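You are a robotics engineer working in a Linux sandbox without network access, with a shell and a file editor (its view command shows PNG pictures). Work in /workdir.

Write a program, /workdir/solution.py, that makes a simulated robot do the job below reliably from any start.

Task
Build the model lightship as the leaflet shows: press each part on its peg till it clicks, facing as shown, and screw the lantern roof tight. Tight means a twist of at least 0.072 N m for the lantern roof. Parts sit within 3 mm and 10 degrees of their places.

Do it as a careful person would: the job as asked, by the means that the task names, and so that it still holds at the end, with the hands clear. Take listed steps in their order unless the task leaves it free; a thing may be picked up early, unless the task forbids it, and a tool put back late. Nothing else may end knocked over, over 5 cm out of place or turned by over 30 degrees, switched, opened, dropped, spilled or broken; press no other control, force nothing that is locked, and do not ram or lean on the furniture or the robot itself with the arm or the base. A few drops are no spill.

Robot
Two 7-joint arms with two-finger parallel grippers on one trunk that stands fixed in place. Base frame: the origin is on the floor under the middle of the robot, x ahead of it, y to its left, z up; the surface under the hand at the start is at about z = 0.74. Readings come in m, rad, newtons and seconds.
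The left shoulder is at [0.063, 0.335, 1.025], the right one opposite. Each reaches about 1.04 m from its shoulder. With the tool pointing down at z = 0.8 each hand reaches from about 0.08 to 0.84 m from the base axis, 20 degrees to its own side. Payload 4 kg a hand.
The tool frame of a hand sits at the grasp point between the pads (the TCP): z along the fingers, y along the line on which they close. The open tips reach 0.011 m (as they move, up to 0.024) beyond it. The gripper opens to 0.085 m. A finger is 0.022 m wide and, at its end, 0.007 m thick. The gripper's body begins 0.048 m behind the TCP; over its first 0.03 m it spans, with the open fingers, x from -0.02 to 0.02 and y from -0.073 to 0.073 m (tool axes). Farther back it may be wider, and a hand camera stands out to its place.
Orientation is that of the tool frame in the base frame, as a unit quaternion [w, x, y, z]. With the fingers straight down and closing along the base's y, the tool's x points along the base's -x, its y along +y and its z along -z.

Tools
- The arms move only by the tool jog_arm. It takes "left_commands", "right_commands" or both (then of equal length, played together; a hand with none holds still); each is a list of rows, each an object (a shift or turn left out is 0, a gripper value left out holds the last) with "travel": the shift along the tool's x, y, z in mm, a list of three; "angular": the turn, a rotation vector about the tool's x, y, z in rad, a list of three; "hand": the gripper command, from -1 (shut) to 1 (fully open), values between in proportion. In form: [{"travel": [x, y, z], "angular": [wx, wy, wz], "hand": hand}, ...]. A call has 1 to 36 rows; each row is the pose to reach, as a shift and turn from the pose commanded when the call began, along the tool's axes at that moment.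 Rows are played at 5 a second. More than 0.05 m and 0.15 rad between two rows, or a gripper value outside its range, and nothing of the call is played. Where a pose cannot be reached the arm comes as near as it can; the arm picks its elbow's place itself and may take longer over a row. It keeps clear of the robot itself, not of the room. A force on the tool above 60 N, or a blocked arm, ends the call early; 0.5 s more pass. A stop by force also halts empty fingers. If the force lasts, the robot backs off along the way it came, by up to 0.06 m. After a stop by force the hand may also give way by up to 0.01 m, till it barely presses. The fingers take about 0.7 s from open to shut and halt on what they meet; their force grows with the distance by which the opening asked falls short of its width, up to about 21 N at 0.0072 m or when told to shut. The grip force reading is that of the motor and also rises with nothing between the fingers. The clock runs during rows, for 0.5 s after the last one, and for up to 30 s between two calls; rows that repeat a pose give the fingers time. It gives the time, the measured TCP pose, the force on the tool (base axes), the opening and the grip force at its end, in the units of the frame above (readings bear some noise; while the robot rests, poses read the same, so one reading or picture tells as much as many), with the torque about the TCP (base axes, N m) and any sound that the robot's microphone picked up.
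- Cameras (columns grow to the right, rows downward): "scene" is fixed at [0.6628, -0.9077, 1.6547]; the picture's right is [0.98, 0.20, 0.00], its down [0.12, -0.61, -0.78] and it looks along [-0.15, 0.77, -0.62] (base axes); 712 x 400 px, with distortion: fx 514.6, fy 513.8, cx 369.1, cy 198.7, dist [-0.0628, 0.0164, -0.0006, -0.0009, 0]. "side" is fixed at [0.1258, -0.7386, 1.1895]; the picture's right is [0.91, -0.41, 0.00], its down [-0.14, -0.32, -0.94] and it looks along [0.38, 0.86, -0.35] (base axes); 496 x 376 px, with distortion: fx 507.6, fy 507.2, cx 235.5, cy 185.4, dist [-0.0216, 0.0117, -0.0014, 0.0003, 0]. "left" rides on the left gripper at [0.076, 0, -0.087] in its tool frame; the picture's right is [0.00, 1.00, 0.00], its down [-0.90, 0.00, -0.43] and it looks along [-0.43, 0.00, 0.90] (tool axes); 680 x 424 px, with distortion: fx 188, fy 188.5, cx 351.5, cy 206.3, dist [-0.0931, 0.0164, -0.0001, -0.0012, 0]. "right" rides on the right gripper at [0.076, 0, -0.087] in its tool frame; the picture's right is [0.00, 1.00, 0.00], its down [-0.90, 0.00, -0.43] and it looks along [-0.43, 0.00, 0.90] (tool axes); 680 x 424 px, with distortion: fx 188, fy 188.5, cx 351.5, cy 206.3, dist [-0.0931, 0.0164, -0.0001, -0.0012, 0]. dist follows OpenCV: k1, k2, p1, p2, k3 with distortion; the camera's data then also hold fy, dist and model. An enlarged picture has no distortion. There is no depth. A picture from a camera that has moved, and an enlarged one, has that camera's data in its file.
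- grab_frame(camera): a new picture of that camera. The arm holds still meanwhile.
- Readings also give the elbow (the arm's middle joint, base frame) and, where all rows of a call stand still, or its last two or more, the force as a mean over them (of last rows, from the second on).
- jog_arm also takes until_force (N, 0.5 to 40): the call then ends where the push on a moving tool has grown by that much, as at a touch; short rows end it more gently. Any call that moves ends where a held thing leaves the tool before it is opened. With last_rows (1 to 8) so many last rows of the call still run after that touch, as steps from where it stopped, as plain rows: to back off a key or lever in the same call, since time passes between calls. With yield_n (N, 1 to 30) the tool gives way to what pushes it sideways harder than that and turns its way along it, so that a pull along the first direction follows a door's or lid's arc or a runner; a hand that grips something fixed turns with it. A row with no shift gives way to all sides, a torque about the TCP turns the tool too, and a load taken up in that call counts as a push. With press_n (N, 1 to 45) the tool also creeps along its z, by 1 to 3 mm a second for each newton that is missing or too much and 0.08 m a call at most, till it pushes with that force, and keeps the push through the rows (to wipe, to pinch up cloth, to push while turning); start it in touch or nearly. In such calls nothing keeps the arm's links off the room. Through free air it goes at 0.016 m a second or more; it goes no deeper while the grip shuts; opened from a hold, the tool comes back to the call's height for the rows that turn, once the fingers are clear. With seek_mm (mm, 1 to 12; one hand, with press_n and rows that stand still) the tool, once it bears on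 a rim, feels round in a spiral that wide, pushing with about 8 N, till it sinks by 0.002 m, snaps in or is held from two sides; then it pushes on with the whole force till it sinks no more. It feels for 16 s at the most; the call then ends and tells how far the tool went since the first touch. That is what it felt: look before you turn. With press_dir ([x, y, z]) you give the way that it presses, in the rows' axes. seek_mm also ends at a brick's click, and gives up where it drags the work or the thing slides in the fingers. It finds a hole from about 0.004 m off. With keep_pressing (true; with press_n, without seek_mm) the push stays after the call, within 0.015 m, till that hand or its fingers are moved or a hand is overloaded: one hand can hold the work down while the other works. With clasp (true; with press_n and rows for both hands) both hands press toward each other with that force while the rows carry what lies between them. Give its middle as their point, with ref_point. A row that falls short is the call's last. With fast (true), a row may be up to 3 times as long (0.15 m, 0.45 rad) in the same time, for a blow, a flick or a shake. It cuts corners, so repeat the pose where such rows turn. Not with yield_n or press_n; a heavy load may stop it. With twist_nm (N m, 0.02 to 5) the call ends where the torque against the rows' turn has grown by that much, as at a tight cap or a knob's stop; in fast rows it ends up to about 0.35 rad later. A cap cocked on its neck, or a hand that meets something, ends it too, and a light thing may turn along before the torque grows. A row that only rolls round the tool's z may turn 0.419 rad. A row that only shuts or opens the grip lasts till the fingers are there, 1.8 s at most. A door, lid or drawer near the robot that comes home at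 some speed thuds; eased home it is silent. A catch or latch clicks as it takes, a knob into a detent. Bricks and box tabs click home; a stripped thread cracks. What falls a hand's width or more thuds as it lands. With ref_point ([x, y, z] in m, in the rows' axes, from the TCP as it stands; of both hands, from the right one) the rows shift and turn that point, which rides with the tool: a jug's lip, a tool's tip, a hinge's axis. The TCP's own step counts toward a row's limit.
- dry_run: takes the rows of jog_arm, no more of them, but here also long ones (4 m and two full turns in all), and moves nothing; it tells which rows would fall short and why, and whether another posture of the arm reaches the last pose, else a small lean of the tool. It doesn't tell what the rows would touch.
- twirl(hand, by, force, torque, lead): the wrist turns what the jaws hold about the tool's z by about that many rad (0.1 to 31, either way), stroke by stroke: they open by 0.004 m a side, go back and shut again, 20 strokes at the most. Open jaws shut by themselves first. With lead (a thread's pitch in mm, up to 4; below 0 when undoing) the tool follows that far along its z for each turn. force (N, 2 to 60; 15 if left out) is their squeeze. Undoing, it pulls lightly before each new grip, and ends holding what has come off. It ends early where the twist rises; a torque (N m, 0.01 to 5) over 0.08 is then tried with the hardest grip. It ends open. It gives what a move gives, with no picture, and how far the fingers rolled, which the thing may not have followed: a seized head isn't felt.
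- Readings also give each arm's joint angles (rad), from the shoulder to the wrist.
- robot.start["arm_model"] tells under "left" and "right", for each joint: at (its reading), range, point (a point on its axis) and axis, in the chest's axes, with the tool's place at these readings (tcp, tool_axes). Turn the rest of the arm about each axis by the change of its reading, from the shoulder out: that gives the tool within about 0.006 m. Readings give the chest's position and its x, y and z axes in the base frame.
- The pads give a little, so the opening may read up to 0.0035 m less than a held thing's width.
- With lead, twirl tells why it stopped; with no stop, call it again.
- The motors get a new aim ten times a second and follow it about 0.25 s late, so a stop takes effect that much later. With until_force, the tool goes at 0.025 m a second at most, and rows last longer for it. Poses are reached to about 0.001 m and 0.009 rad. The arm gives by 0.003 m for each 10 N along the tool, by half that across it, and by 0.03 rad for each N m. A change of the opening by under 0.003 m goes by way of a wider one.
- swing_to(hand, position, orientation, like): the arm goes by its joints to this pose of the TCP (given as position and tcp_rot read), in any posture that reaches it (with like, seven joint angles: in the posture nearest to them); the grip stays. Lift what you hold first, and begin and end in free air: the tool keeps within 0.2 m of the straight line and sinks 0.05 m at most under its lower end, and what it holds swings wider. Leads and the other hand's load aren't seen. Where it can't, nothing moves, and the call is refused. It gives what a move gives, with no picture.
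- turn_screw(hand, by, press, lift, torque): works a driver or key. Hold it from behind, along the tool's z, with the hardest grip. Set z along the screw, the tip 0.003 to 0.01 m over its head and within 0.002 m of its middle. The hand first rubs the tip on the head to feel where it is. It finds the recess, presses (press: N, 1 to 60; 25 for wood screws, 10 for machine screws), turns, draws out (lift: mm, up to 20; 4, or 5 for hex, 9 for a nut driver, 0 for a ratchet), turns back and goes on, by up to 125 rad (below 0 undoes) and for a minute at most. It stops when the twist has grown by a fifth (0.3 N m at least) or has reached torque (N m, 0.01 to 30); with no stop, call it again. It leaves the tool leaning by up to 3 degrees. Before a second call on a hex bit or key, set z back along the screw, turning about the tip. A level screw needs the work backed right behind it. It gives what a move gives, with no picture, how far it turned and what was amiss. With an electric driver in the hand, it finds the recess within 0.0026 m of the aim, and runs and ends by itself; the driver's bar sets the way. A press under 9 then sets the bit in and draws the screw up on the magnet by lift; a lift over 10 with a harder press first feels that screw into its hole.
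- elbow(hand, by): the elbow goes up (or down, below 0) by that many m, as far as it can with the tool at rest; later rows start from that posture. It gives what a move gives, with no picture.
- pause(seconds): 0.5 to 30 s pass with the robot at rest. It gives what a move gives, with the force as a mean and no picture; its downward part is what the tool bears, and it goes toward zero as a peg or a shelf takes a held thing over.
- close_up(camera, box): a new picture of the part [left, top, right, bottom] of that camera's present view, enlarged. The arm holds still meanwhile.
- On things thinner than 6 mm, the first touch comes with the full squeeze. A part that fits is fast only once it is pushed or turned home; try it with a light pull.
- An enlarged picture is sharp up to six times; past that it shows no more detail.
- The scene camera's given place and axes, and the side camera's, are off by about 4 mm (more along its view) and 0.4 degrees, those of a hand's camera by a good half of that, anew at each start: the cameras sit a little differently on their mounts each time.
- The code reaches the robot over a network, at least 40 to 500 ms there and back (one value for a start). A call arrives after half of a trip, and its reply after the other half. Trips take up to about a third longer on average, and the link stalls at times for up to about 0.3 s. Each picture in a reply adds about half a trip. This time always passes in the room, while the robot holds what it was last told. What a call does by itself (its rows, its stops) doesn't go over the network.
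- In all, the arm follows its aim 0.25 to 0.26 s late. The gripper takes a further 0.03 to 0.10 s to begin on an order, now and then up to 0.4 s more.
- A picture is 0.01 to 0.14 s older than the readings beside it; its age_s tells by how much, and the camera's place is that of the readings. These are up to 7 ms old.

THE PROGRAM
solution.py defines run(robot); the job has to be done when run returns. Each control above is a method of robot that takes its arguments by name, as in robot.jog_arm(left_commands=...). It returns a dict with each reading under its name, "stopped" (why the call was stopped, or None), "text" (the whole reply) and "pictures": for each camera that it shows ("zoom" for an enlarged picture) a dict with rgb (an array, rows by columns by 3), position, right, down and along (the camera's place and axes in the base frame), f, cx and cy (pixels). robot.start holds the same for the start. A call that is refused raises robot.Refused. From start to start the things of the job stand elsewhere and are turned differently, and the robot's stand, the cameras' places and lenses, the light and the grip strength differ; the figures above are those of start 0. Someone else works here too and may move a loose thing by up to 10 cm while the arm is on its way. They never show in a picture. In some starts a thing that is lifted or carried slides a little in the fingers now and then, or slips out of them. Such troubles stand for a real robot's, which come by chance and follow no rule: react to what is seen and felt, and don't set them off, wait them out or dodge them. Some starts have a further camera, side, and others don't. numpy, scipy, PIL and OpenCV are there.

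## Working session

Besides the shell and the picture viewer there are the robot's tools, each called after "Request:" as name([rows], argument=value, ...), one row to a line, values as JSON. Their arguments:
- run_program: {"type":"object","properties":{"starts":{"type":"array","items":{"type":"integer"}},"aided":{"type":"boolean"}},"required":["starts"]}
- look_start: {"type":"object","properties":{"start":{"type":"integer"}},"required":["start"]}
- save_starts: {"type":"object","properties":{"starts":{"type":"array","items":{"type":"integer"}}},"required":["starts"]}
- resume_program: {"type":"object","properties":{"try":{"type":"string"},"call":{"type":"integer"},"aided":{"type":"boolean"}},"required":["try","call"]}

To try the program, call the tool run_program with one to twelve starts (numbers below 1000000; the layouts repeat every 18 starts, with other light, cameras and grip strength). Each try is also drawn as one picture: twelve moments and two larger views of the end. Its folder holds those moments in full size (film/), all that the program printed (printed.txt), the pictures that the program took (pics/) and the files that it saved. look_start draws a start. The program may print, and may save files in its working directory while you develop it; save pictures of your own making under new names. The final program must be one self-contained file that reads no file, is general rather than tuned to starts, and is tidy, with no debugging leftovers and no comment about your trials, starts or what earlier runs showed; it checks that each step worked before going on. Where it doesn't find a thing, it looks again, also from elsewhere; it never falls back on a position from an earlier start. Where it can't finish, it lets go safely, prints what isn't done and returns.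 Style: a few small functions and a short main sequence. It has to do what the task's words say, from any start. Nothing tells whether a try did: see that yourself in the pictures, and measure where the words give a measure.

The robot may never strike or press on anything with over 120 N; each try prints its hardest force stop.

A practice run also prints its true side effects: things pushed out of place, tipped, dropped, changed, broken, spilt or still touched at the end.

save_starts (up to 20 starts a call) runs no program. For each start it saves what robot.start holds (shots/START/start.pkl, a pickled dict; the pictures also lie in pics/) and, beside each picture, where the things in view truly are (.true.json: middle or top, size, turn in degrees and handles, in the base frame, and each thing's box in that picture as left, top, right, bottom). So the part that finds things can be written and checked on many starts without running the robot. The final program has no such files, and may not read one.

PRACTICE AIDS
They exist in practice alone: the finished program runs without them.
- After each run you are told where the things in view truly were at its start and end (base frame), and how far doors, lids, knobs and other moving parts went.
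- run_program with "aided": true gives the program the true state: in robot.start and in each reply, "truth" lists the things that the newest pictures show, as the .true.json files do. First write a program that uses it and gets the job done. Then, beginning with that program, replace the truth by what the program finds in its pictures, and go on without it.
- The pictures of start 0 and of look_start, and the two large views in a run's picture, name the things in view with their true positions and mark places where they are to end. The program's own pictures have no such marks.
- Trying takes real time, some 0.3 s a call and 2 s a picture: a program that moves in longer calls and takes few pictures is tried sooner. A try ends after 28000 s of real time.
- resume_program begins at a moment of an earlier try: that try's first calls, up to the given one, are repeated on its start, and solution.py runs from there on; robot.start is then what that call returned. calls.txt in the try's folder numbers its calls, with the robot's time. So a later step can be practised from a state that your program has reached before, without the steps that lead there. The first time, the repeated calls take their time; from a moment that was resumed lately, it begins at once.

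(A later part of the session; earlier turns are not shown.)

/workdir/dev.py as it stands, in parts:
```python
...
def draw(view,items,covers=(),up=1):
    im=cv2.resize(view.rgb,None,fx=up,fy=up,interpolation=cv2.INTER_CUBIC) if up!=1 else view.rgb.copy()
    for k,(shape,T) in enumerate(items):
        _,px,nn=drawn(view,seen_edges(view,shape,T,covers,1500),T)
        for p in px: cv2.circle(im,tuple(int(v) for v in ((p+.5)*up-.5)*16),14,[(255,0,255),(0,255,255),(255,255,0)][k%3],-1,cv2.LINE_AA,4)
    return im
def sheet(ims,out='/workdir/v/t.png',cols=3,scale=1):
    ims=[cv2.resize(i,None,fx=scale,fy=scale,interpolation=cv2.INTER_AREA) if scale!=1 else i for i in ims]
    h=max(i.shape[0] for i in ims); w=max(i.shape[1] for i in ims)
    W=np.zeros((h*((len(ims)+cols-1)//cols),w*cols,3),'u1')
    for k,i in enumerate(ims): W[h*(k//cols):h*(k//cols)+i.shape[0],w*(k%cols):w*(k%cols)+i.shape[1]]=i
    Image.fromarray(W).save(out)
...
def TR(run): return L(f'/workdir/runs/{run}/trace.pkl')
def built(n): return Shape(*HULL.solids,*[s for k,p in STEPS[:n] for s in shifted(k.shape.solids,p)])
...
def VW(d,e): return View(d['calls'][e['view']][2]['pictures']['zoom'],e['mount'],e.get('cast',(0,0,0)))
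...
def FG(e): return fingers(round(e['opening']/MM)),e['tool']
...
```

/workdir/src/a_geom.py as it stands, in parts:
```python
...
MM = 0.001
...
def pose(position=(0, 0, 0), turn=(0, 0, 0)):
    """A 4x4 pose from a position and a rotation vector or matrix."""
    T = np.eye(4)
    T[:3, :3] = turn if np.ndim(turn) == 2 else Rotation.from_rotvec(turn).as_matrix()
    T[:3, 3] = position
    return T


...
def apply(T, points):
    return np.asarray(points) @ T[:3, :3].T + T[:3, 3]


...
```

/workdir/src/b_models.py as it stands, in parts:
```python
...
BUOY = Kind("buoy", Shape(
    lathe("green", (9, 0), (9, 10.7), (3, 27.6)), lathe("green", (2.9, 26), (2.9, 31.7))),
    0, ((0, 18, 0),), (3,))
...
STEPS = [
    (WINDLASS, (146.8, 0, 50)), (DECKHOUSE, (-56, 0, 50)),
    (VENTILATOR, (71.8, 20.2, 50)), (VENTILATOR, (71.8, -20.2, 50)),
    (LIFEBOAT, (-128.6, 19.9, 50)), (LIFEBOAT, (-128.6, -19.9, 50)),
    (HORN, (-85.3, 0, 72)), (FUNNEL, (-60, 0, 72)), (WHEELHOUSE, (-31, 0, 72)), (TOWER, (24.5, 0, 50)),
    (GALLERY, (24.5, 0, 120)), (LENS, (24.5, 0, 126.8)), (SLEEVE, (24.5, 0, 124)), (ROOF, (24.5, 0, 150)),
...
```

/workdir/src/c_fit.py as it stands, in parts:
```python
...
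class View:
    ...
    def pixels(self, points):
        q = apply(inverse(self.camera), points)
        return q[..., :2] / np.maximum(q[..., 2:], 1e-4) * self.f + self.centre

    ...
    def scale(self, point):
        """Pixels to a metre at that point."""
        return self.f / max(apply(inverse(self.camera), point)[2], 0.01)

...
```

Request:
run_program(starts=[54,56,58,61])

```text
start 54: the program ran to its end; ended at 1147 s after 541 calls; force stops 0; side effects: none; picture: runs/024_start54/film.png
truly, at the start (base frame, m): lightship hull middle [0.554, 0.11, 0.771], turned -88.0 degrees; railed gallery middle [0.716, -0.142, 0.746], turned -119.0 degrees; beacon lens middle [0.488, -0.234, 0.749], turned -159.0 degrees; lantern sleeve middle [0.403, 0.023, 0.753], turned -96.0 degrees; deckhouse middle [0.414, 0.181, 0.755], turned -28.0 degrees; windlass middle [0.548, 0.436, 0.75], turned -2.0 degrees; lifeboat middle [0.332, -0.018, 0.747], turned 72.0 degrees; lifeboat middle [0.361, 0.369, 0.747], turned 50.0 degrees; ventilator middle [0.298, 0.302, 0.757], turned -33.0 degrees; ventilator middle [0.381, -0.02, 0.757], turned -178.0 degrees; wheelhouse middle [0.394, -0.075, 0.751], turned -42.0 degrees; ship funnel middle [0.438, 0.379, 0.761], turned -124.0 degrees; fog horn middle [0.494, 0.464, 0.757], turned -177.0 degrees; light tower middle [0.412, 0.26, 0.793], turned -27.0 degrees; lantern roof middle [0.297, 0.114, 0.752], turned 37.0 degrees; mast middle [0.493, -0.19, 0.8], turned -90.0 degrees
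truly, at the end (base frame, m): lightship hull middle [0.554, 0.11, 0.771], turned -88.0 degrees; railed gallery middle [0.555, 0.085, 0.866], turned -28.0 degrees; beacon lens middle [0.555, 0.085, 0.877], turned 170.0 degrees; lantern sleeve middle [0.556, 0.086, 0.877], turned -79.0 degrees; deckhouse middle [0.552, 0.165, 0.805], turned -89.0 degrees; windlass middle [0.56, -0.038, 0.8], turned 93.0 degrees; lifeboat middle [0.569, 0.239, 0.798], turned 93.0 degrees; lifeboat middle [0.529, 0.237, 0.798], turned -89.0 degrees; ventilator middle [0.537, 0.037, 0.807], turned -88.0 degrees; ventilator middle [0.577, 0.039, 0.807], turned -88.0 degrees; wheelhouse middle [0.552, 0.139, 0.823], turned -88.0 degrees; ship funnel middle [0.552, 0.169, 0.833], turned 148.0 degrees; fog horn middle [0.551, 0.199, 0.83], turned -88.0 degrees; light tower middle [0.555, 0.085, 0.844], turned -41.0 degrees; lantern roof middle [0.555, 0.085, 0.902], turned 45.0 degrees; mast middle [0.547, 0.278, 0.844], turned -58.0 degrees
, -0.3]  
   plumb tilt 0.2 strain 0.46 [0.482, 0.681, 0.044, 1.318, -0.03, 1.141, 0.037]
   twirl z [170.3] M [0.01, 0.04, 0.0] {'stopped': None, 'fingers rolled': 15.882, 'strokes': 6}
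   twirl z [169.7] M [0.01, -0.02, 0.0] {'stopped': 'the twist at the wrist rose to the torque asked for', 'fingers rolled': 2.496, 'strokes': 3}
   after like 0.75 dz [-0.5] 0.76
== 14 buoy call 449 t 957.6 real 1471 right final cost 0.3 tilt 0.0 w [18.0 32.0] head 30.0 32.5 at [409.0 -197.1]
   pre 0.63 d [-0.4 -0.7] -0.0
   grip [17.8] off [0.1 -0.5 -0.1] F [-0.7, 0.7, -0.4]
   load d [-0.2 -0.5 0.0] [0.0 -0.2 0.0] like 0.56 open [17.8]
   load d [0.0 -0.0 0.0] [0.0 -0.2 -0.0] like 0.42 open [17.8]
   ship d [-1.0 -0.5] like 0.56 peg [-0.0 -0.1 0.0] sup 0.11
   above (0, 0) [0.1 0.1 8.9] F [-0.1, 0.1, 0.6]  
   push 6 [-0.4 -0.5 3.0] F [-1.5, 0.2, -0.8] free 
   push 10 [-0.8 -0.3 -0.4] F [-0.2, 0.7, 0.3]  snap
   after like 0.28 dz [1.3] 0.32
== 15 mast call 478 t 1017.6 real 1528 left final cost 2.8 tilt 0.0 w [12.0 26.0] head -45.0 -12.5 at [492.3 -190.2]
   pre 0.59 0.08 d [0.2 0.5] 0.0
   grip [11.7] off [-0.2 -0.6 -0.5] F [0.7, 0.2, 0.1]
   load d [0.0 -0.7 0.0] [2.5 -0.7 0.0] like 0.48 open [11.7]
   ! 495 jog_arm  {'left hand out of reach, approached as far as the arm can': 'row 4 (row 4: joint 4 at its end (1 is at the shoulder); short by 0.01 m and 0.0 rad)'}
   swing d [-0.0 0.2 -0.0] -0.1 like 0.48
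   load d [-0.1 0.2 0.0] [3.7 -0.4 0.0] like 0.48 open [11.7]
   ship d [1.1 1.5] like 0.47 peg [-0.0 -0.3 0.0] sup 0.34
   above (0, 0) [0.3 0.6 12.9] F [0.0, 0.5, 0.6]  
   push 6 [-0.0 -0.2 6.4] F [-0.9, -0.5, 0.3] free 
   push 10 [0.0 -0.2 0.2] F [0.5, 0.9, -0.3]  snap
   after like 0.54 dz [0.8] 0.61
== 16 mast call 509 t 1080.9 real 1587 right final cost 0.1 tilt 0.0 w [12.0 26.0] head 15.0 32.5 at [556.3 -190.1]
   pre 0.53 0.07 d [-0.3 -0.5] -0.0
   grip [11.5] off [0.1 0.2 0.4] F [-0.7, 0.7, 0.3]
   load d [-0.2 0.1 0.0] [0.2 -1.1 -0.0] like 0.53 open [11.5]
   swing d [0.1 -0.0 -0.0] -0.1 like 0.49
   load d [0.0 -0.0 -0.0] [0.0 -0.5 -0.0] like 0.48 open [11.5]
   ship d [-0.7 -0.5] like 0.42 peg [-0.0 -0.1 0.0] sup 0.39
   above (0, 0) [-0.2 -0.5 13.4] F [0.3, -0.6, -0.9]  
   push 6 [0.1 0.1 6.9] F [-0.2, 0.1, -0.4] free 
   push 10 [0.9 0.1 0.1] F [-2.0, -2.8, 8.1] free snap
   after like 0.56 dz [0.4] 0.58
calls 541 t 1146.7 real 1650 cpu 248 {'jog_arm': 871, 'close_up': 150, 'pause': 88, 'twirl': 111, 'swing_to': 21, 'elbow': 0} max elbow y 0.4099

start 56: the program ran to its end; ended at 1038 s after 567 calls; force stops 0; side effects: none; picture: runs/024_start56/film.png
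truly, at the start (base frame, m): lightship hull middle [0.49, 0.03, 0.771], turned -90.0 degrees; railed gallery middle [0.369, -0.199, 0.746], turned -164.0 degrees; beacon lens middle [0.285, -0.26, 0.749], turned -18.0 degrees; lantern sleeve middle [0.632, -0.231, 0.753], turned 11.0 degrees; deckhouse middle [0.347, 0.13, 0.755], turned 180.0 degrees; windlass middle [0.328, 0.318, 0.75], turned 22.0 degrees; lifeboat middle [0.536, 0.282, 0.747], turned 114.0 degrees; lifeboat middle [0.346, 0.219, 0.747], turned -65.0 degrees; ventilator middle [0.313, -0.093, 0.757], turned -148.0 degrees; ventilator middle [0.349, -0.081, 0.757], turned 119.0 degrees; wheelhouse middle [0.405, 0.411, 0.751], turned 174.0 degrees; ship funnel middle [0.265, 0.199, 0.761], turned -21.0 degrees; fog horn middle [0.595, 0.338, 0.757], turned -64.0 degrees; light tower middle [0.319, -0.003, 0.793], turned -88.0 degrees; lantern roof middle [0.522, -0.293, 0.752], turned 56.0 degrees; mast middle [0.443, -0.24, 0.8], turned -90.0 degrees
truly, at the end (base frame, m): lightship hull middle [0.49, 0.03, 0.771], turned -90.0 degrees; railed gallery middle [0.489, 0.005, 0.866], turned -149.0 degrees; beacon lens middle [0.489, 0.005, 0.877], turned -20.0 degrees; lantern sleeve middle [0.489, 0.005, 0.877], turned -35.0 degrees; deckhouse middle [0.49, 0.085, 0.805], turned -90.0 degrees; windlass middle [0.49, -0.118, 0.8], turned 90.0 degrees; lifeboat middle [0.51, 0.158, 0.798], turned 90.0 degrees; lifeboat middle [0.47, 0.158, 0.798], turned -90.0 degrees; ventilator middle [0.47, -0.042, 0.807], turned -89.0 degrees; ventilator middle [0.51, -0.042, 0.807], turned -89.0 degrees; wheelhouse middle [0.49, 0.059, 0.823], turned 91.0 degrees; ship funnel middle [0.49, 0.089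, 0.833], turned -80.0 degrees; fog horn middle [0.49, 0.119, 0.83], turned -91.0 degrees; light tower middle [0.49, 0.005, 0.844], turned -74.0 degrees; lantern roof middle [0.49, 0.005, 0.902], turned 17.0 degrees; mast middle [0.49, 0.198, 0.844], turned -29.0 degrees
  ship d [-1.1 0.5] like 0.64 peg [-0.0 0.0 0.0] sup 0.02
   above (0, 0) [0.2 0.1 8.7] F [-0.1, 0.0, -0.7]  
   push 6 [0.6 -0.3 7.2] F [0.0, 0.5, 1.3]  
   above (0, 0) [-0.1 -0.3 9.4] F [0.1, 0.0, -0.1]  
   push 6 [0.6 -0.3 6.9] F [0.4, 0.1, 1.4]  
   above (0.7, 0) [1.2 -0.1 8.3] F [0.6, 0.2, -1.2]  
   push 6 [0.8 0.3 7.1] F [-0.3, 0.6, 0.3]  
   above (-0.7, 0) [-0.8 -0.0 9.2] F [0.7, -0.4, 0.7]  
   push 6 [-0.7 0.1 6.9] F [0.7, 0.3, 1.2]  
   above (0, 0.6) [-1.0 -0.2 7.8] F [0.6, 0.4, 0.5]  
   push 6 [0.8 1.1 7.2] F [0.2, 0.0, 0.7]  
   above (0, -0.6) [0.0 -0.0 7.7] F [0.2, -0.2, 0.0]  
   push 6 [-0.9 -1.4 3.8] F [0.4, -2.8, 0.8] free 
   push 10 [-1.2 -1.9 0.2] F [0.2, -1.7, 0.6]  snap
   after like 0.27 dz [1.4] 0.35
== 15 mast call 485 t 889.9 real 1462 right RELAY cost 4.3 tilt 0.0 w [12.0 26.0] head 15.0 45.0 at [443.5 -239.7]
   pre 0.59 0.06 d [-0.2 -0.2] -0.0
   grip [11.5] off [-0.6 -0.9 0.5] F [-0.7, -0.6, -0.7]
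   load d [-0.0 -0.6 0.0] [3.8 -0.4 -0.0] like 0.52 open [11.5]
   swing d [0.2 0.0 -0.0] -0.2 like 0.53
   down None [0.3 -1.1 -0.3] F [1.1, 0.0, 0.1]  snap
== 15 mast call 505 t 933.0 real 1503 left final cost 0.1 tilt 0.0 w [12.0 26.0] head -45.0 -15.1 at [341.0 -0.4]
   pre 0.69 0.06 d [-0.8 1.0] 0.0
   grip [11.7] off [-0.0 0.3 -0.5] F [-0.4, 0.0, 0.4]
   load d [0.0 0.1 0.0] [-2.4 -0.2 0.0] like 0.57 open [11.7]
   swing d [0.0 -0.0 -0.0] -0.0 like 0.51
   load d [0.0 -0.0 -0.0] [-0.9 -0.1 -0.0] like 0.51 open [11.7]
   ship d [-0.7 0.5] like 0.50 peg [0.1 -0.1 -0.0] sup 0.33
   above (0, 0) [0.1 -0.0 13.0] F [0.8, 1.1, -0.6]  
   push 6 [-0.1 -0.2 7.5] F [-0.4, 0.3, -0.8] free 
   push 10 [0.1 -0.3 0.2] F [-1.9, 0.7, 7.5] free snap
   after like 0.63 dz [-0.0] 0.63
== 16 mast call 535 t 984.8 real 1552 right final cost 0.0 tilt 0.0 w [12.0 26.0] head 15.0 29.9 at [507.6 -239.6]
   pre 0.52 0.05 d [-0.6 -0.3] -0.0
   grip [11.7] off [0.6 0.4 -0.7] F [1.0, 0.6, 1.5]
   load d [0.1 0.1 0.0] [-1.2 -0.8 -0.0] like 0.55 open [11.7]
   swing d [0.0 -0.0 -0.0] -0.0 like 0.52
   load d [0.0 -0.0 -0.0] [-0.6 -0.2 -0.0] like 0.52 open [11.7]
   ship d [0.8 0.1] like 0.49 peg [-0.1 -0.4 0.0] sup 0.34
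   above (0, 0) [-0.2 -0.2 13.0] F [0.3, -0.4, -0.2]  
   push 6 [-0.0 0.2 7.1] F [-0.3, -0.6, -0.3] free 
   push 10 [0.0 0.4 -0.1] F [0.1, -0.4, 1.1]  snap
   after like 0.55 dz [-0.1] 0.56
calls 567 t 1037.7 real 1601 cpu 246 {'jog_arm': 833, 'close_up': 139, 'pause': 81, 'twirl': 122, 'swing_to': 18, 'elbow': 5} max elbow y 0.357

start 58: the program ran to its end; ended at 1041 s after 516 calls; force stops 0; side effects: none; picture: runs/024_start58/film.png
truly, at the start (base frame, m): lightship hull middle [0.522, 0.056, 0.771], turned -90.0 degrees; railed gallery middle [0.345, -0.2, 0.746], turned 52.0 degrees; beacon lens middle [0.38, 0.088, 0.749], turned -174.0 degrees; lantern sleeve middle [0.419, -0.106, 0.753], turned -58.0 degrees; deckhouse middle [0.366, 0.391, 0.755], turned -105.0 degrees; windlass middle [0.54, 0.394, 0.75], turned 166.0 degrees; lifeboat middle [0.313, -0.034, 0.747], turned -135.0 degrees; lifeboat middle [0.649, 0.327, 0.747], turned -24.0 degrees; ventilator middle [0.355, 0.26, 0.757], turned 111.0 degrees; ventilator middle [0.531, 0.316, 0.757], turned -19.0 degrees; wheelhouse middle [0.329, 0.086, 0.751], turned -61.0 degrees; ship funnel middle [0.388, 0.149, 0.761], turned -48.0 degrees; fog horn middle [0.403, 0.298, 0.757], turned 155.0 degrees; light tower middle [0.32, 0.308, 0.793], turned -42.0 degrees; lantern roof middle [0.361, -0.099, 0.752], turned 167.0 degrees; mast middle [0.493, -0.19, 0.8], turned -90.0 degrees
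truly, at the end (base frame, m): lightship hull middle [0.522, 0.056, 0.771], turned -90.0 degrees; railed gallery middle [0.522, 0.031, 0.866], turned 67.0 degrees; beacon lens middle [0.522, 0.031, 0.877], turned -173.0 degrees; lantern sleeve middle [0.522, 0.031, 0.877], turned -44.0 degrees; deckhouse middle [0.522, 0.111, 0.805], turned -90.0 degrees; windlass middle [0.522, -0.092, 0.8], turned 90.0 degrees; lifeboat middle [0.542, 0.184, 0.798], turned -90.0 degrees; lifeboat middle [0.502, 0.183, 0.798], turned -89.0 degrees; ventilator middle [0.502, -0.017, 0.807], turned -90.0 degrees; ventilator middle [0.542, -0.017, 0.807], turned -89.0 degrees; wheelhouse middle [0.522, 0.085, 0.823], turned -89.0 degrees; ship funnel middle [0.522, 0.115, 0.833], turned -105.0 degrees; fog horn middle [0.522, 0.144, 0.83], turned -90.0 degrees; light tower middle [0.522, 0.031, 0.844], turned -74.0 degrees; lantern roof middle [0.522, 0.031, 0.902], turned 158.0 degrees; mast middle [0.522, 0.224, 0.844], turned -60.0 degrees
 left final cost 1.8 tilt 0.0 w [18.0 32.0] head -30.0 15.2 at [317.5 146.1]
   pre 0.63 d [-1.2 0.2] 0.0
   grip [18.0] off [-0.3 -0.1 0.3] F [0.0, 0.1, 0.5]
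   load d [-0.1 0.0 -0.0] [-0.1 0.1 0.0] like 0.52 open [18.0]
   load d [-2.9 0.0 0.0] [0.0 -0.1 -0.0] like 0.42 open [17.7]
the buoy has slid in the fingers
   down None [-0.3 -0.1 -2.8] F [0.0, -0.6, -0.7]  
== 14 buoy call 438 t 894.9 real 1451 left final cost 1.3 tilt 0.0 w [18.0 32.0] head -30.0 15.2 at [369.7 120.1]
   pre 0.66 d [2.6 -1.4] 0.0
   grip [17.7] off [0.3 0.1 0.5] F [-0.4, 0.3, 0.6]
   load d [-0.3 0.1 -0.0] [-0.1 0.0 0.0] like 0.48 open [17.7]
   load d [-0.0 0.0 -0.0] [-0.0 0.0 0.0] like 0.42 open [17.7]
   ship d [0.3 -0.0] like 0.55 peg [-0.0 0.0 0.0] sup 0.07
   above (0, 0) [-0.2 -0.3 8.3] F [-0.2, -0.3, -0.7]  
   push 6 [-0.2 0.0 2.0] F [-0.3, 0.1, 0.5] free 
   push 10 [-0.2 0.2 0.1] F [0.1, -0.7, -0.3]  snap
   after like 0.20 dz [1.1] 0.25
== 15 mast call 462 t 940.3 real 1503 left final cost 2.8 tilt 0.0 w [12.0 26.0] head -45.0 -14.8 at [493.0 -190.3]
   pre 0.58 0.13 d [-0.4 0.3] 0.0
   grip [11.8] off [0.7 -0.4 0.1] F [0.3, -1.0, 1.2]
   load d [-0.2 0.1 0.0] [2.4 -0.9 -0.0] like 0.50 open [11.8]
   ! 473 jog_arm  {'left hand out of reach, approached as far as the arm can': 'row 4 (row 4: joint 4 at its end (1 is at the shoulder); short by 0.015 m and 0.0 rad)'}
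   swing d [0.7 -0.3 -0.0] 0.2 like 0.44
   load d [0.8 -0.3 -0.0] [-2.7 1.3 0.0] like 0.47 open [11.8]
   ship d [0.9 0.7] like 0.50 peg [-0.1 -0.1 0.0] sup 0.39
   above (0, 0) [0.5 0.1 12.9] F [-0.1, 0.3, -0.9]  
   push 6 [0.2 -0.5 7.7] F [0.4, 1.7, 0.0] free 
   push 10 [0.2 -0.5 1.9] F [0.0, 0.0, 4.5]  snap
   after like 0.58 dz [1.0] 0.63
== 16 mast call 487 t 987.4 real 1552 right final cost 0.0 tilt 0.0 w [12.0 26.0] head 15.0 30.1 at [556.8 -190.1]
   pre 0.56 0.17 d [-0.9 -0.0] -0.0
   grip [11.5] off [-0.5 -0.4 -0.2] F [-0.3, -0.2, 1.2]
   load d [0.0 -0.1 0.0] [2.2 -1.2 -0.0] like 0.54 open [11.5]
   swing d [0.0 0.0 -0.0] -0.1 like 0.50
   load d [-0.0 0.0 -0.0] [0.4 -0.7 -0.0] like 0.50 open [11.5]
   ship d [-1.2 -0.3] like 0.41 peg [0.0 -0.0 -0.0] sup 0.27
   above (0, 0) [0.3 0.1 13.6] F [-0.9, -0.7, -0.3]  
   push 6 [-0.4 -0.1 7.1] F [-0.9, -0.2, -0.2] free 
   push 10 [0.2 0.0 -0.2] F [-1.6, -1.0, 9.2] free snap
   after like 0.53 dz [0.7] 0.58
calls 516 t 1040.5 real 1602 cpu 254 {'jog_arm': 813, 'close_up': 145, 'pause': 88, 'twirl': 130, 'swing_to': 20, 'elbow': 0} max elbow y 0.3575

start 61: the program ran to its end; ended at 1183 s after 552 calls; force stops 0; side effects: none; picture: runs/024_start61/film.png
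truly, at the start (base frame, m): lightship hull middle [0.579, 0.039, 0.771], turned -91.0 degrees; railed gallery middle [0.767, -0.266, 0.746], turned 155.0 degrees; beacon lens middle [0.451, -0.007, 0.749], turned 131.0 degrees; lantern sleeve middle [0.347, 0.027, 0.753], turned 11.0 degrees; deckhouse middle [0.445, 0.393, 0.755], turned 102.0 degrees; windlass middle [0.631, 0.376, 0.75], turned 145.0 degrees; lifeboat middle [0.386, 0.223, 0.747], turned -166.0 degrees; lifeboat middle [0.348, 0.387, 0.747], turned 116.0 degrees; ventilator middle [0.421, -0.059, 0.757], turned -18.0 degrees; ventilator middle [0.449, 0.183, 0.757], turned -153.0 degrees; wheelhouse middle [0.647, 0.428, 0.751], turned 151.0 degrees; ship funnel middle [0.539, 0.312, 0.761], turned 26.0 degrees; fog horn middle [0.392, 0.161, 0.757], turned 164.0 degrees; light tower middle [0.4, -0.304, 0.793], turned -114.0 degrees; lantern roof middle [0.381, -0.131, 0.752], turned 68.0 degrees; mast middle [0.543, -0.24, 0.8], turned -90.0 degrees
truly, at the end (base frame, m): lightship hull middle [0.578, 0.039, 0.771], turned -91.0 degrees; railed gallery middle [0.578, 0.014, 0.866], turned -176.0 degrees; beacon lens middle [0.578, 0.014, 0.877], turned 149.0 degrees; lantern sleeve middle [0.577, 0.014, 0.877], turned 38.0 degrees; deckhouse middle [0.579, 0.094, 0.805], turned -91.0 degrees; windlass middle [0.576, -0.109, 0.8], turned 89.0 degrees; lifeboat middle [0.601, 0.167, 0.798], turned 89.0 degrees; lifeboat middle [0.561, 0.168, 0.798], turned 89.0 degrees; ventilator middle [0.597, -0.033, 0.807], turned -88.0 degrees; ventilator middle [0.557, -0.033, 0.807], turned -91.0 degrees; wheelhouse middle [0.579, 0.068, 0.823], turned -89.0 degrees; ship funnel middle [0.579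, 0.098, 0.833], turned -64.0 degrees; fog horn middle [0.58, 0.128, 0.83], turned -91.0 degrees; light tower middle [0.578, 0.014, 0.844], turned -87.0 degrees; lantern roof middle [0.578, 0.014, 0.902], turned 57.0 degrees; mast middle [0.576, -0.073, 0.844], turned -75.0 degrees
'stopped': None, 'fingers rolled': 15.708, 'strokes': 6}
   twirl z [169.4] M [0.0, 0.02, -0.01] {'stopped': 'the twist at the wrist rose to the torque asked for', 'fingers rolled': 3.159, 'strokes': 4}
   after like 0.70 dz [-1.1] 0.74
== 14 buoy call 460 t 1004.4 real 1501 right final cost 0.2 tilt 0.0 w [18.0 32.0] head 45.0 29.0 at [339.2 -13.4]
   pre 0.54 d [-0.3 -0.5] 0.0
   grip [17.6] off [-0.2 -0.1 0.1] F [0.1, 0.6, 0.7]
   load d [-0.0 -0.1 0.0] [-0.0 -0.1 0.0] like 0.47 open [17.6]
   load d [0.0 0.0 -0.0] [-0.0 -0.1 0.0] like 0.44 open [17.6]
   ship d [-0.3 1.4] like 0.64 peg [-0.0 0.0 0.0] sup 0.04
   above (0, 0) [-0.4 0.5 9.1] F [0.1, 0.6, 1.0]  
   push 6 [1.0 -0.5 7.1] F [-0.7, -0.2, 0.4]  
   above (0, 0) [-0.7 -0.5 8.5] F [0.4, 0.7, 0.2]  
   push 6 [-0.2 -0.9 6.5] F [0.4, -0.2, 1.3]  
   above (0.7, 0) [0.0 0.3 9.5] F [1.3, -0.2, -0.7]  
   push 6 [1.2 0.2 7.2] F [0.6, -0.1, 0.9]  
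   above (-0.7, 0) [-0.1 0.7 7.8] F [0.8, 0.3, -0.4]  
   push 6 [-1.0 -1.5 3.1] F [2.2, -1.8, 0.3] free 
   push 10 [-0.9 -2.0 0.3] F [0.2, -3.2, 0.3]  snap
   after like 0.40 dz [1.4] 0.50
== 15 mast call 504 t 1081.0 real 1587 right final cost 4.6 tilt 16.0 w [12.0 26.0] head 15.0 58.9 at [607.5 -240.5]
   pre 0.57 0.05 d [-0.2 -0.1] -0.0
   grip [11.5] off [-0.2 0.2 0.3] F [0.0, 0.0, 0.5]
   load d [0.0 0.3 -0.0] [-1.5 -0.1 -0.0] like 0.38 open [11.5]
   swing d [-0.0 -0.1 -0.0] 0.0 like 0.31
   load d [-0.0 -0.1 -0.0] [-0.9 0.1 0.0] like 0.31 open [11.5]
   ship d [-0.4 0.2] like 0.67 peg [-0.0 -0.0 0.0] sup 0.40
   above (0, 0) [-0.0 -0.3 13.2] F [-0.3, 0.0, 0.3]  
   push 6 [0.2 0.5 7.3] F [0.5, 0.1, 0.1] free 
   push 10 [0.4 -0.2 0.1] F [-1.1, -0.1, 0.7]  snap
   after like 0.58 dz [0.3] 0.58
== 16 mast call 526 t 1129.5 real 1634 right final cost 0.1 tilt 0.0 w [12.0 26.0] head 15.0 28.9 at [543.5 -240.4]
   pre 0.57 0.17 d [-0.1 0.1] -0.0
   grip [11.4] off [0.2 -0.8 -0.1] F [-0.3, 0.0, 0.7]
   load d [-0.3 -0.6 0.0] [3.6 -0.5 0.0] like 0.48 open [11.4]
   swing d [0.1 0.1 -0.0] -0.1 like 0.50
   load d [0.1 0.1 -0.0] [3.0 -0.4 0.0] like 0.50 open [11.4]
   ship d [0.2 0.5] like 0.44 peg [-0.3 -0.4 0.0] sup 0.26
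   above (0, 0) [0.1 0.2 12.8] F [0.2, -0.6, 0.6]  
   push 6 [-0.4 -0.1 6.9] F [-0.1, -0.2, 0.5] free 
   push 10 [-0.5 -0.1 0.4] F [-2.2, -1.6, 8.6] free snap
   after like 0.58 dz [-0.2] 0.58
calls 552 t 1183.2 real 1682 cpu 236 {'jog_arm': 916, 'close_up': 143, 'pause': 89, 'twirl': 114, 'swing_to': 27, 'elbow': 2} max elbow y 0.4067
```

```bash
cd /workdir; cat > lg.sh <<'E'
for f in runs/$1_start*/printed.txt; do echo "######## $f"; grep -v "^   \(pre\|grip\|load\|swing\|ship\|above (0, 0)\|push 6 .*free $\|after\|push 10 .*snap$\|located\|tap 8 .*snap$\|plumb\)" $f | grep -B1 -v "^== .* final" | grep -v "^--" | cut -c1-${2:-170}; done
E
bash lg.sh 024
```

```text
######## runs/024_start54/printed.txt
   scene ship [553.7 110.5] -87.8 wall 0.526 missing [] fallen [] t 65.0 real 406
== 8 wheelhouse call 265 t 536.2 real 989 left final cost 0.7 tilt 0.0 w [34.0 48.0] head -41.8 -87.6 at [393.6 -75.1]
   push 6 [0.0 0.4 6.0] F [-0.3, -0.4, 0.1]  
   push 6 [-0.7 -0.2 5.9] F [0.6, -0.3, 0.5]  
   above (0.7, 0) [0.6 0.2 9.1] F [0.1, -0.4, 0.3]  
== 13 lantern roof call 420 t 820.6 real 1308 left final cost 0.7 tilt 0.0 w [29.6 43.6] head -45.0 -27.5 at [296.4 114.8]
   push 6 [-0.6 -0.1 2.0] F [0.5, -0.3, -0.3]  
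   twirl z [170.3] M [0.01, 0.04, 0.0] {'stopped': None, 'fingers rolled': 15.882, 'strokes': 6}
   twirl z [169.7] M [0.01, -0.02, 0.0] {'stopped': 'the twist at the wrist rose to the torque asked for', 'fingers rolled': 2.496, 'strokes': 3}
== 15 mast call 478 t 1017.6 real 1528 left final cost 2.8 tilt 0.0 w [12.0 26.0] head -45.0 -12.5 at [492.3 -190.2]
   ! 495 jog_arm  {'left hand out of reach, approached as far as the arm can': 'row 4 (row 4: joint 4 at its end (1 is at the shoulder); short by 0.01 m and 0.0 rad)'}
== 16 mast call 509 t 1080.9 real 1587 right final cost 0.1 tilt 0.0 w [12.0 26.0] head 15.0 32.5 at [556.3 -190.1]
calls 541 t 1146.7 real 1650 cpu 248 {'jog_arm': 871, 'close_up': 150, 'pause': 88, 'twirl': 111, 'swing_to': 21, 'elbow': 0} max elbow y 0.4099
######## runs/024_start56/printed.txt
   scene ship [490.0 29.9] -89.9 wall 0.478 missing [] fallen [] t 51.1 real 393
== 1 deckhouse call 67 t 122.1 real 462 left final cost 1.4 tilt 0.0 w [40.0 54.0] head 0.4 90.1 at [347.5 129.7]
   ! 80 elbow  {'left hand out of reach, approached as far as the arm can': 'row 1'}
== 2 ventilator call 94 t 171.4 real 530 left final cost 1.1 tilt 0.0 w [13.6 27.6] head -150.2 0.0 at [349.0 -80.9]
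   ! 99 elbow  {'left hand out of reach, approached as far as the arm can': 'row 1'}
== 7 funnel call 228 t 401.3 real 843 left final cost 2.8 tilt 8.0 w [19.0 33.0] head -30.0 -90.0 at [265.5 199.5]
   push 6 [-0.1 -1.2 8.1] F [-0.5, 0.8, 0.0]  
== 8 wheelhouse call 260 t 452.8 real 912 left final cost 8.5 tilt 24.0 w [34.0 48.0] head -5.4 -90.1 at [405.3 411.3]
no clear way 4.4
== 13 lantern roof call 408 t 685.3 real 1201 right final cost 0.5 tilt 0.0 w [29.6 43.6] head 75.0 45.1 at [522.1 -293.0]
   push 6 [-0.0 0.3 2.4] F [0.6, -0.1, 1.0]  
   twirl z [169.9] M [-0.01, 0.01, 0.01] {'stopped': None, 'fingers rolled': 15.882, 'strokes': 6}
   twirl z [169.9] M [0.03, -0.02, 0.01] {'stopped': 'the twist at the wrist rose to the torque asked for', 'fingers rolled': 2.513, 'strokes': 3}
== 14 buoy call 437 t 814.8 real 1374 right final cost 0.2 tilt 0.0 w [18.0 32.0] head 45.0 15.0 at [308.1 -50.9]
   push 6 [0.6 -0.3 7.2] F [0.0, 0.5, 1.3]  
   push 6 [0.6 -0.3 6.9] F [0.4, 0.1, 1.4]  
   above (0.7, 0) [1.2 -0.1 8.3] F [0.6, 0.2, -1.2]  
   push 6 [0.8 0.3 7.1] F [-0.3, 0.6, 0.3]  
   above (-0.7, 0) [-0.8 -0.0 9.2] F [0.7, -0.4, 0.7]  
   push 6 [-0.7 0.1 6.9] F [0.7, 0.3, 1.2]  
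   above (0, 0.6) [-1.0 -0.2 7.8] F [0.6, 0.4, 0.5]  
   push 6 [0.8 1.1 7.2] F [0.2, 0.0, 0.7]  
   above (0, -0.6) [0.0 -0.0 7.7] F [0.2, -0.2, 0.0]  
== 15 mast call 485 t 889.9 real 1462 right RELAY cost 4.3 tilt 0.0 w [12.0 26.0] head 15.0 45.0 at [443.5 -239.7]
   down None [0.3 -1.1 -0.3] F [1.1, 0.0, 0.1]  snap
== 16 mast call 535 t 984.8 real 1552 right final cost 0.0 tilt 0.0 w [12.0 26.0] head 15.0 29.9 at [507.6 -239.6]
calls 567 t 1037.7 real 1601 cpu 246 {'jog_arm': 833, 'close_up': 139, 'pause': 81, 'twirl': 122, 'swing_to': 18, 'elbow': 5} max elbow y 0.357
######## runs/024_start58/printed.txt
   scene ship [522.2 55.2] -90.3 wall 0.526 missing [] fallen [] t 57.0 real 402
== 13 lantern roof call 381 t 695.6 real 1203 right final cost 0.3 tilt 0.0 w [29.6 43.6] head 45.0 45.2 at [361.0 -99.2]
   push 6 [0.1 -0.1 2.4] F [-0.1, 0.8, 0.0]  
   twirl z [170.3] M [-0.02, 0.06, 0.0] {'stopped': None, 'fingers rolled': 15.708, 'strokes': 6}
   twirl z [170.7] M [-0.01, 0.01, -0.05] {'stopped': 'the twist at the wrist rose to the torque asked for', 'fingers rolled': 3.159, 'strokes': 4}
== 14 buoy call 409 t 834.5 real 1387 left final cost 1.8 tilt 0.0 w [18.0 32.0] head -30.0 15.2 at [317.5 146.1]
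the buoy has slid in the fingers
   down None [-0.3 -0.1 -2.8] F [0.0, -0.6, -0.7]  
== 15 mast call 462 t 940.3 real 1503 left final cost 2.8 tilt 0.0 w [12.0 26.0] head -45.0 -14.8 at [493.0 -190.3]
   ! 473 jog_arm  {'left hand out of reach, approached as far as the arm can': 'row 4 (row 4: joint 4 at its end (1 is at the shoulder); short by 0.015 m and 0.0 rad)'}
== 16 mast call 487 t 987.4 real 1552 right final cost 0.0 tilt 0.0 w [12.0 26.0] head 15.0 30.1 at [556.8 -190.1]
calls 516 t 1040.5 real 1602 cpu 254 {'jog_arm': 813, 'close_up': 145, 'pause': 88, 'twirl': 130, 'swing_to': 20, 'elbow': 0} max elbow y 0.3575
######## runs/024_start61/printed.txt
   scene ship [579.2 38.2] -90.9 wall 0.478 missing [] fallen [] t 64.4 real 373
== 0 windlass call 42 t 64.4 real 373 left final cost 1.6 tilt 0.0 w [16.0 30.0] head 55.0 -0.9 at [631.2 375.6]
   above (0.7, 0) [1.1 -0.1 7.6] F [-0.3, 1.0, -1.1]  
   above (-0.7, 0) [-0.8 0.5 8.1] F [0.0, 0.9, -1.1]  
== 1 deckhouse call 81 t 161.9 real 471 left final cost 1.4 tilt 0.0 w [40.0 54.0] head -78.0 89.1 at [445.5 392.9]
   tuck elbow y 0.407 -> 0.361 call 84
== 5 lifeboat call 189 t 382.4 real 744 left final cost 1.9 tilt 0.0 w [15.6 29.6] head -63.3 -90.9 at [349.2 386.2]
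   tuck elbow y 0.266 -> 0.215 call 191
== 8 wheelhouse call 274 t 547.2 real 966 left final cost 13.1 tilt 24.0 w [34.0 48.0] head 151.0 -91.1 at [647.5 427.1]
no clear way 5.0
   ! 276 elbow  {'left hand out of reach, approached as far as the arm can': 'row 1'}
no clear way 4.8
   tuck elbow y 0.381 -> 0.331 call 296
== 13 lantern roof call 431 t 857.1 real 1334 right final cost 0.6 tilt 0.0 w [29.6 43.6] head 30.0 29.0 at [382.1 -131.6]
   twirl z [169.3] M [0.0, 0.02, 0.0] {'stopped': None, 'fingers rolled': 15.708, 'strokes': 6}
   twirl z [169.4] M [0.0, 0.02, -0.01] {'stopped': 'the twist at the wrist rose to the torque asked for', 'fingers rolled': 3.159, 'strokes': 4}
== 14 buoy call 460 t 1004.4 real 1501 right final cost 0.2 tilt 0.0 w [18.0 32.0] head 45.0 29.0 at [339.2 -13.4]
   push 6 [1.0 -0.5 7.1] F [-0.7, -0.2, 0.4]  
   push 6 [-0.2 -0.9 6.5] F [0.4, -0.2, 1.3]  
   above (0.7, 0) [0.0 0.3 9.5] F [1.3, -0.2, -0.7]  
   push 6 [1.2 0.2 7.2] F [0.6, -0.1, 0.9]  
   above (-0.7, 0) [-0.1 0.7 7.8] F [0.8, 0.3, -0.4]  
== 16 mast call 526 t 1129.5 real 1634 right final cost 0.1 tilt 0.0 w [12.0 26.0] head 15.0 28.9 at [543.5 -240.4]
calls 552 t 1183.2 real 1682 cpu 236 {'jog_arm': 916, 'close_up': 143, 'pause': 89, 'twirl': 114, 'swing_to': 27, 'elbow': 2} max elbow y 0.4067
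```

```bash
cd /workdir && cat dev.py; for r in 021_start41 021_start42 024_start54 024_start56 024_start58 024_start61; do echo $r; sed -n '/^== 14/,/^== 15/p' runs/$r/printed.txt | grep "==\|ship\|load\|push 10\|free\|after" | cut -c1-130; done
```

```text
import glob,pickle,json,os,sys,time
from PIL import Image
for f in sorted(glob.glob('/workdir/src/*.py')): exec(compile(open(f).read(),f,'exec'))
np.set_printoptions(suppress=True,linewidth=200,precision=3)
def draw(view,items,covers=(),up=1):
    im=cv2.resize(view.rgb,None,fx=up,fy=up,interpolation=cv2.INTER_CUBIC) if up!=1 else view.rgb.copy()
    for k,(shape,T) in enumerate(items):
        _,px,nn=drawn(view,seen_edges(view,shape,T,covers,1500),T)
        for p in px: cv2.circle(im,tuple(int(v) for v in ((p+.5)*up-.5)*16),14,[(255,0,255),(0,255,255),(255,255,0)][k%3],-1,cv2.LINE_AA,4)
    return im
def sheet(ims,out='/workdir/v/t.png',cols=3,scale=1):
    ims=[cv2.resize(i,None,fx=scale,fy=scale,interpolation=cv2.INTER_AREA) if scale!=1 else i for i in ims]
    h=max(i.shape[0] for i in ims); w=max(i.shape[1] for i in ims)
    W=np.zeros((h*((len(ims)+cols-1)//cols),w*cols,3),'u1')
    for k,i in enumerate(ims): W[h*(k//cols):h*(k//cols)+i.shape[0],w*(k%cols):w*(k%cols)+i.shape[1]]=i
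    Image.fromarray(W).save(out)
def L(f): return pickle.load(open(f,'rb'))
def orthoim(v,x,y,z,half,S,yaw=0):
    n=np.arange(-int(half[0]/S),int(half[0]/S)+1)*S; m=np.arange(-int(half[1]/S),int(half[1]/S)+1)*S
    X,Y=np.meshgrid(n,-m)
    P=apply(upright((x,y,z),yaw),np.stack([X,Y,0*X],-1))
    px=v.pixels(P).astype('f4')
    return cv2.remap(v.rgb,px[...,0],px[...,1],cv2.INTER_CUBIC)
def grid(im,S,step=0.005):
    im=im.copy(); h,w=im.shape[:2]; cx,cy=(w-1)/2,(h-1)/2
    for k in range(-100,101):
        x=int(round(cx+k*step/S)); y=int(round(cy-k*step/S))
        if 0<=x<w:
            im[:,x]=im[:,x]*0.7+(75 if k%2==0 else 30)
            if k%2==0: cv2.putText(im,str(round(k*step*1000)),(x+2,12),0,0.38,(255,255,0))
        if 0<=y<h:
            im[y]=im[y]*0.7+(75 if k%2==0 else 30)
            if k%2==0: cv2.putText(im,str(round(k*step*1000)),(2,y-2),0,0.38,(255,255,0))
    return im
M0L=pose(np.array([-1.341,-2.235,0.185])*1e-3,np.array([-3.765,0.059,3.417])*1e-3)
def D(s): return L(glob.glob(f'/workdir/runs/01[12]_start{s}/data.pkl')[0])
def TR(run): return L(f'/workdir/runs/{run}/trace.pkl')
def built(n): return Shape(*HULL.solids,*[s for k,p in STEPS[:n] for s in shifted(k.shape.solids,p)])
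KINDS={k.name:k for k,_ in STEPS}
def VW(d,e): return View(d['calls'][e['view']][2]['pictures']['zoom'],e['mount'],e.get('cast',(0,0,0)))
def SV(d,k=0):
    """the views of the k-th survey"""
    m=[e for e in d['trace'] if e['tag']=='state'][0]['hands']
    return [View(r['pictures']['zoom'],*m[a['camera']=='right'][::2]) for n,a,r in d['calls'] if n=='close_up' and a['box']==[216,40,488,210]][16*k:16*k+16]
def FG(e): return fingers(round(e['opening']/MM)),e['tool']
_h=open('/workdir/harness.py').read(); exec(_h[_h.index('def keyof'):_h.index('def checkpoint')])
def HANDS(n=0):
    class R: start=L(f'/workdir/shots/{n}/start.pkl')
    return [Hand(R,'left'),Hand(R,'right')]
def trace(*a,**k): pass
def OV(s):
    """old surveys, with their casts"""
    M=L('/workdir/tmp/mounts.pkl'); log=[e for e in D(s)['log'] if e['tag']=='survey']; out=[]
    for side in('left','right'):
        ps=[e['pic'] for e in log if e['side']==side]; c=np.vstack([View(p).chroma[::4,::4].reshape(-1,3) for p in ps]); g=c[(c[:,0]<-.2)&(c[:,1]-c[:,0]>.2),:2]
        out+=[View(p,M[s,side],(*(np.median(g,0)-[-.345,-.005]),0)) for p in ps]
    return out
021_start41
== 14 buoy call 481 t 1058.3 real 1734 right final cost 0.1 tilt 0.0 w [18.0 32.0] head 30.0 32.3 at [478.0 -107.0]
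   load d [-0.3 0.5 0.0] [-0.0 -0.2 -0.0] like 0.54 open [18.1]
   load d [0.1 0.1 0.0] [-0.2 -0.2 0.0] like 0.43 open [18.1]
   ship d [-0.4 -0.4] like 0.62 peg [-0.0 0.0 0.0] sup 0.08
   push 6 [-0.4 -0.1 2.0] F [-2.7, -0.3, 0.3] free 
   push 10 [-0.6 -0.2 0.3] F [-1.3, 0.3, 0.6]  snap
   after like 0.25 dz [1.3] 0.31
== 15 mast call 508 t 1111.1 real 1809 left final cost 4.5 tilt 8.0 w [12.0 26.0] head -60.0 -12.7 at [543.2 -238.7]
021_start42
== 14 buoy call 461 t 980.6 real 1562 right final cost 0.7 tilt 0.0 w [18.0 32.0] head 45.0 18.0 at [463.0 74.0]
   load d [-0.0 0.1 0.0] [-0.0 -0.1 0.0] like 0.53 open [18.0]
   load d [-0.0 0.0 -0.0] [0.0 -0.1 0.0] like 0.47 open [18.0]
   ship d [-0.4 -0.2] like 0.63 peg [-0.0 -0.0 0.0] sup 0.13
   push 6 [-0.1 -0.4 2.2] F [-1.7, 0.3, 0.2] free 
   push 10 [-0.3 0.0 0.4] F [-1.0, 0.3, 1.2]  snap
   after like 0.20 dz [1.3] 0.24
== 15 mast call 485 t 1029.4 real 1640 left final cost 6.5 tilt 24.0 w [12.0 26.0] head -45.0 -12.1 at [644.7 -238.8]
024_start54
== 14 buoy call 449 t 957.6 real 1471 right final cost 0.3 tilt 0.0 w [18.0 32.0] head 30.0 32.5 at [409.0 -197.1]
   load d [-0.2 -0.5 0.0] [0.0 -0.2 0.0] like 0.56 open [17.8]
   load d [0.0 -0.0 0.0] [0.0 -0.2 -0.0] like 0.42 open [17.8]
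   ship d [-1.0 -0.5] like 0.56 peg [-0.0 -0.1 0.0] sup 0.11
   push 6 [-0.4 -0.5 3.0] F [-1.5, 0.2, -0.8] free 
   push 10 [-0.8 -0.3 -0.4] F [-0.2, 0.7, 0.3]  snap
   after like 0.28 dz [1.3] 0.32
== 15 mast call 478 t 1017.6 real 1528 left final cost 2.8 tilt 0.0 w [12.0 26.0] head -45.0 -12.5 at [492.3 -190.2]
024_start56
== 14 buoy call 437 t 814.8 real 1374 right final cost 0.2 tilt 0.0 w [18.0 32.0] head 45.0 15.0 at [308.1 -50.9]
   load d [-0.2 0.7 0.0] [0.0 -0.2 0.0] like 0.54 open [18.1]
   load d [0.1 -0.0 0.0] [0.0 -0.2 0.0] like 0.41 open [17.3]
   ship d [-1.1 0.5] like 0.64 peg [-0.0 0.0 0.0] sup 0.02
   push 6 [-0.9 -1.4 3.8] F [0.4, -2.8, 0.8] free 
   push 10 [-1.2 -1.9 0.2] F [0.2, -1.7, 0.6]  snap
   after like 0.27 dz [1.4] 0.35
== 15 mast call 485 t 889.9 real 1462 right RELAY cost 4.3 tilt 0.0 w [12.0 26.0] head 15.0 45.0 at [443.5 -239.7]
024_start58
== 14 buoy call 409 t 834.5 real 1387 left final cost 1.8 tilt 0.0 w [18.0 32.0] head -30.0 15.2 at [317.5 146.1]
   load d [-0.1 0.0 -0.0] [-0.1 0.1 0.0] like 0.52 open [18.0]
   load d [-2.9 0.0 0.0] [0.0 -0.1 -0.0] like 0.42 open [17.7]
== 14 buoy call 438 t 894.9 real 1451 left final cost 1.3 tilt 0.0 w [18.0 32.0] head -30.0 15.2 at [369.7 120.1]
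   load d [-0.3 0.1 -0.0] [-0.1 0.0 0.0] like 0.48 open [17.7]
   load d [-0.0 0.0 -0.0] [-0.0 0.0 0.0] like 0.42 open [17.7]
   ship d [0.3 -0.0] like 0.55 peg [-0.0 0.0 0.0] sup 0.07
   push 6 [-0.2 0.0 2.0] F [-0.3, 0.1, 0.5] free 
   push 10 [-0.2 0.2 0.1] F [0.1, -0.7, -0.3]  snap
   after like 0.20 dz [1.1] 0.25
== 15 mast call 462 t 940.3 real 1503 left final cost 2.8 tilt 0.0 w [12.0 26.0] head -45.0 -14.8 at [493.0 -190.3]
024_start61
== 14 buoy call 460 t 1004.4 real 1501 right final cost 0.2 tilt 0.0 w [18.0 32.0] head 45.0 29.0 at [339.2 -13.4]
   load d [-0.0 -0.1 0.0] [-0.0 -0.1 0.0] like 0.47 open [17.6]
   load d [0.0 0.0 -0.0] [-0.0 -0.1 0.0] like 0.44 open [17.6]
   ship d [-0.3 1.4] like 0.64 peg [-0.0 0.0 0.0] sup 0.04
   push 6 [-1.0 -1.5 3.1] F [2.2, -1.8, 0.3] free 
   push 10 [-0.9 -2.0 0.3] F [0.2, -3.2, 0.3]  snap
   after like 0.40 dz [1.4] 0.50
== 15 mast call 504 t 1081.0 real 1587 right final cost 4.6 tilt 16.0 w [12.0 26.0] head 15.0 58.9 at [607.5 -240.5]
```

```bash
cd /workdir && export OMP_NUM_THREADS=1 && cat > tmp/b1.py <<'E'
exec(open('dev.py').read())
ims=[]
for r in '021_start41 021_start42 024_start54 024_start56 024_start58 024_start61'.split():
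    d=TR(r)
    for tag in('ship','after'):
        e=[e for e in d['trace'] if e['tag']==tag and e['done']==14][-1]; v=VW(d,e)
        seat=e['ship']@pose(np.multiply(STEPS[14][1],MM))
        items=[(built(14),e['ship'])]+([(BUOY.shape,seat)] if tag=='after' else [])
        im=draw(v,items,[FG(e)],2); raw=draw(v,[],up=2)
        x,y=(v.pixels(apply(seat,[0,0,.006]))*2).astype(int); h=int(v.scale(seat[:3,3])*.028*2)
        for i in(raw,im): ims.append(cv2.resize(cv2.getRectSubPix(i,(2*h,2*h),(float(x),float(y))),(300,300),interpolation=cv2.INTER_AREA))
sheet(ims,cols=4)
E
python tmp/b1.py
```

```text
(no output)
```

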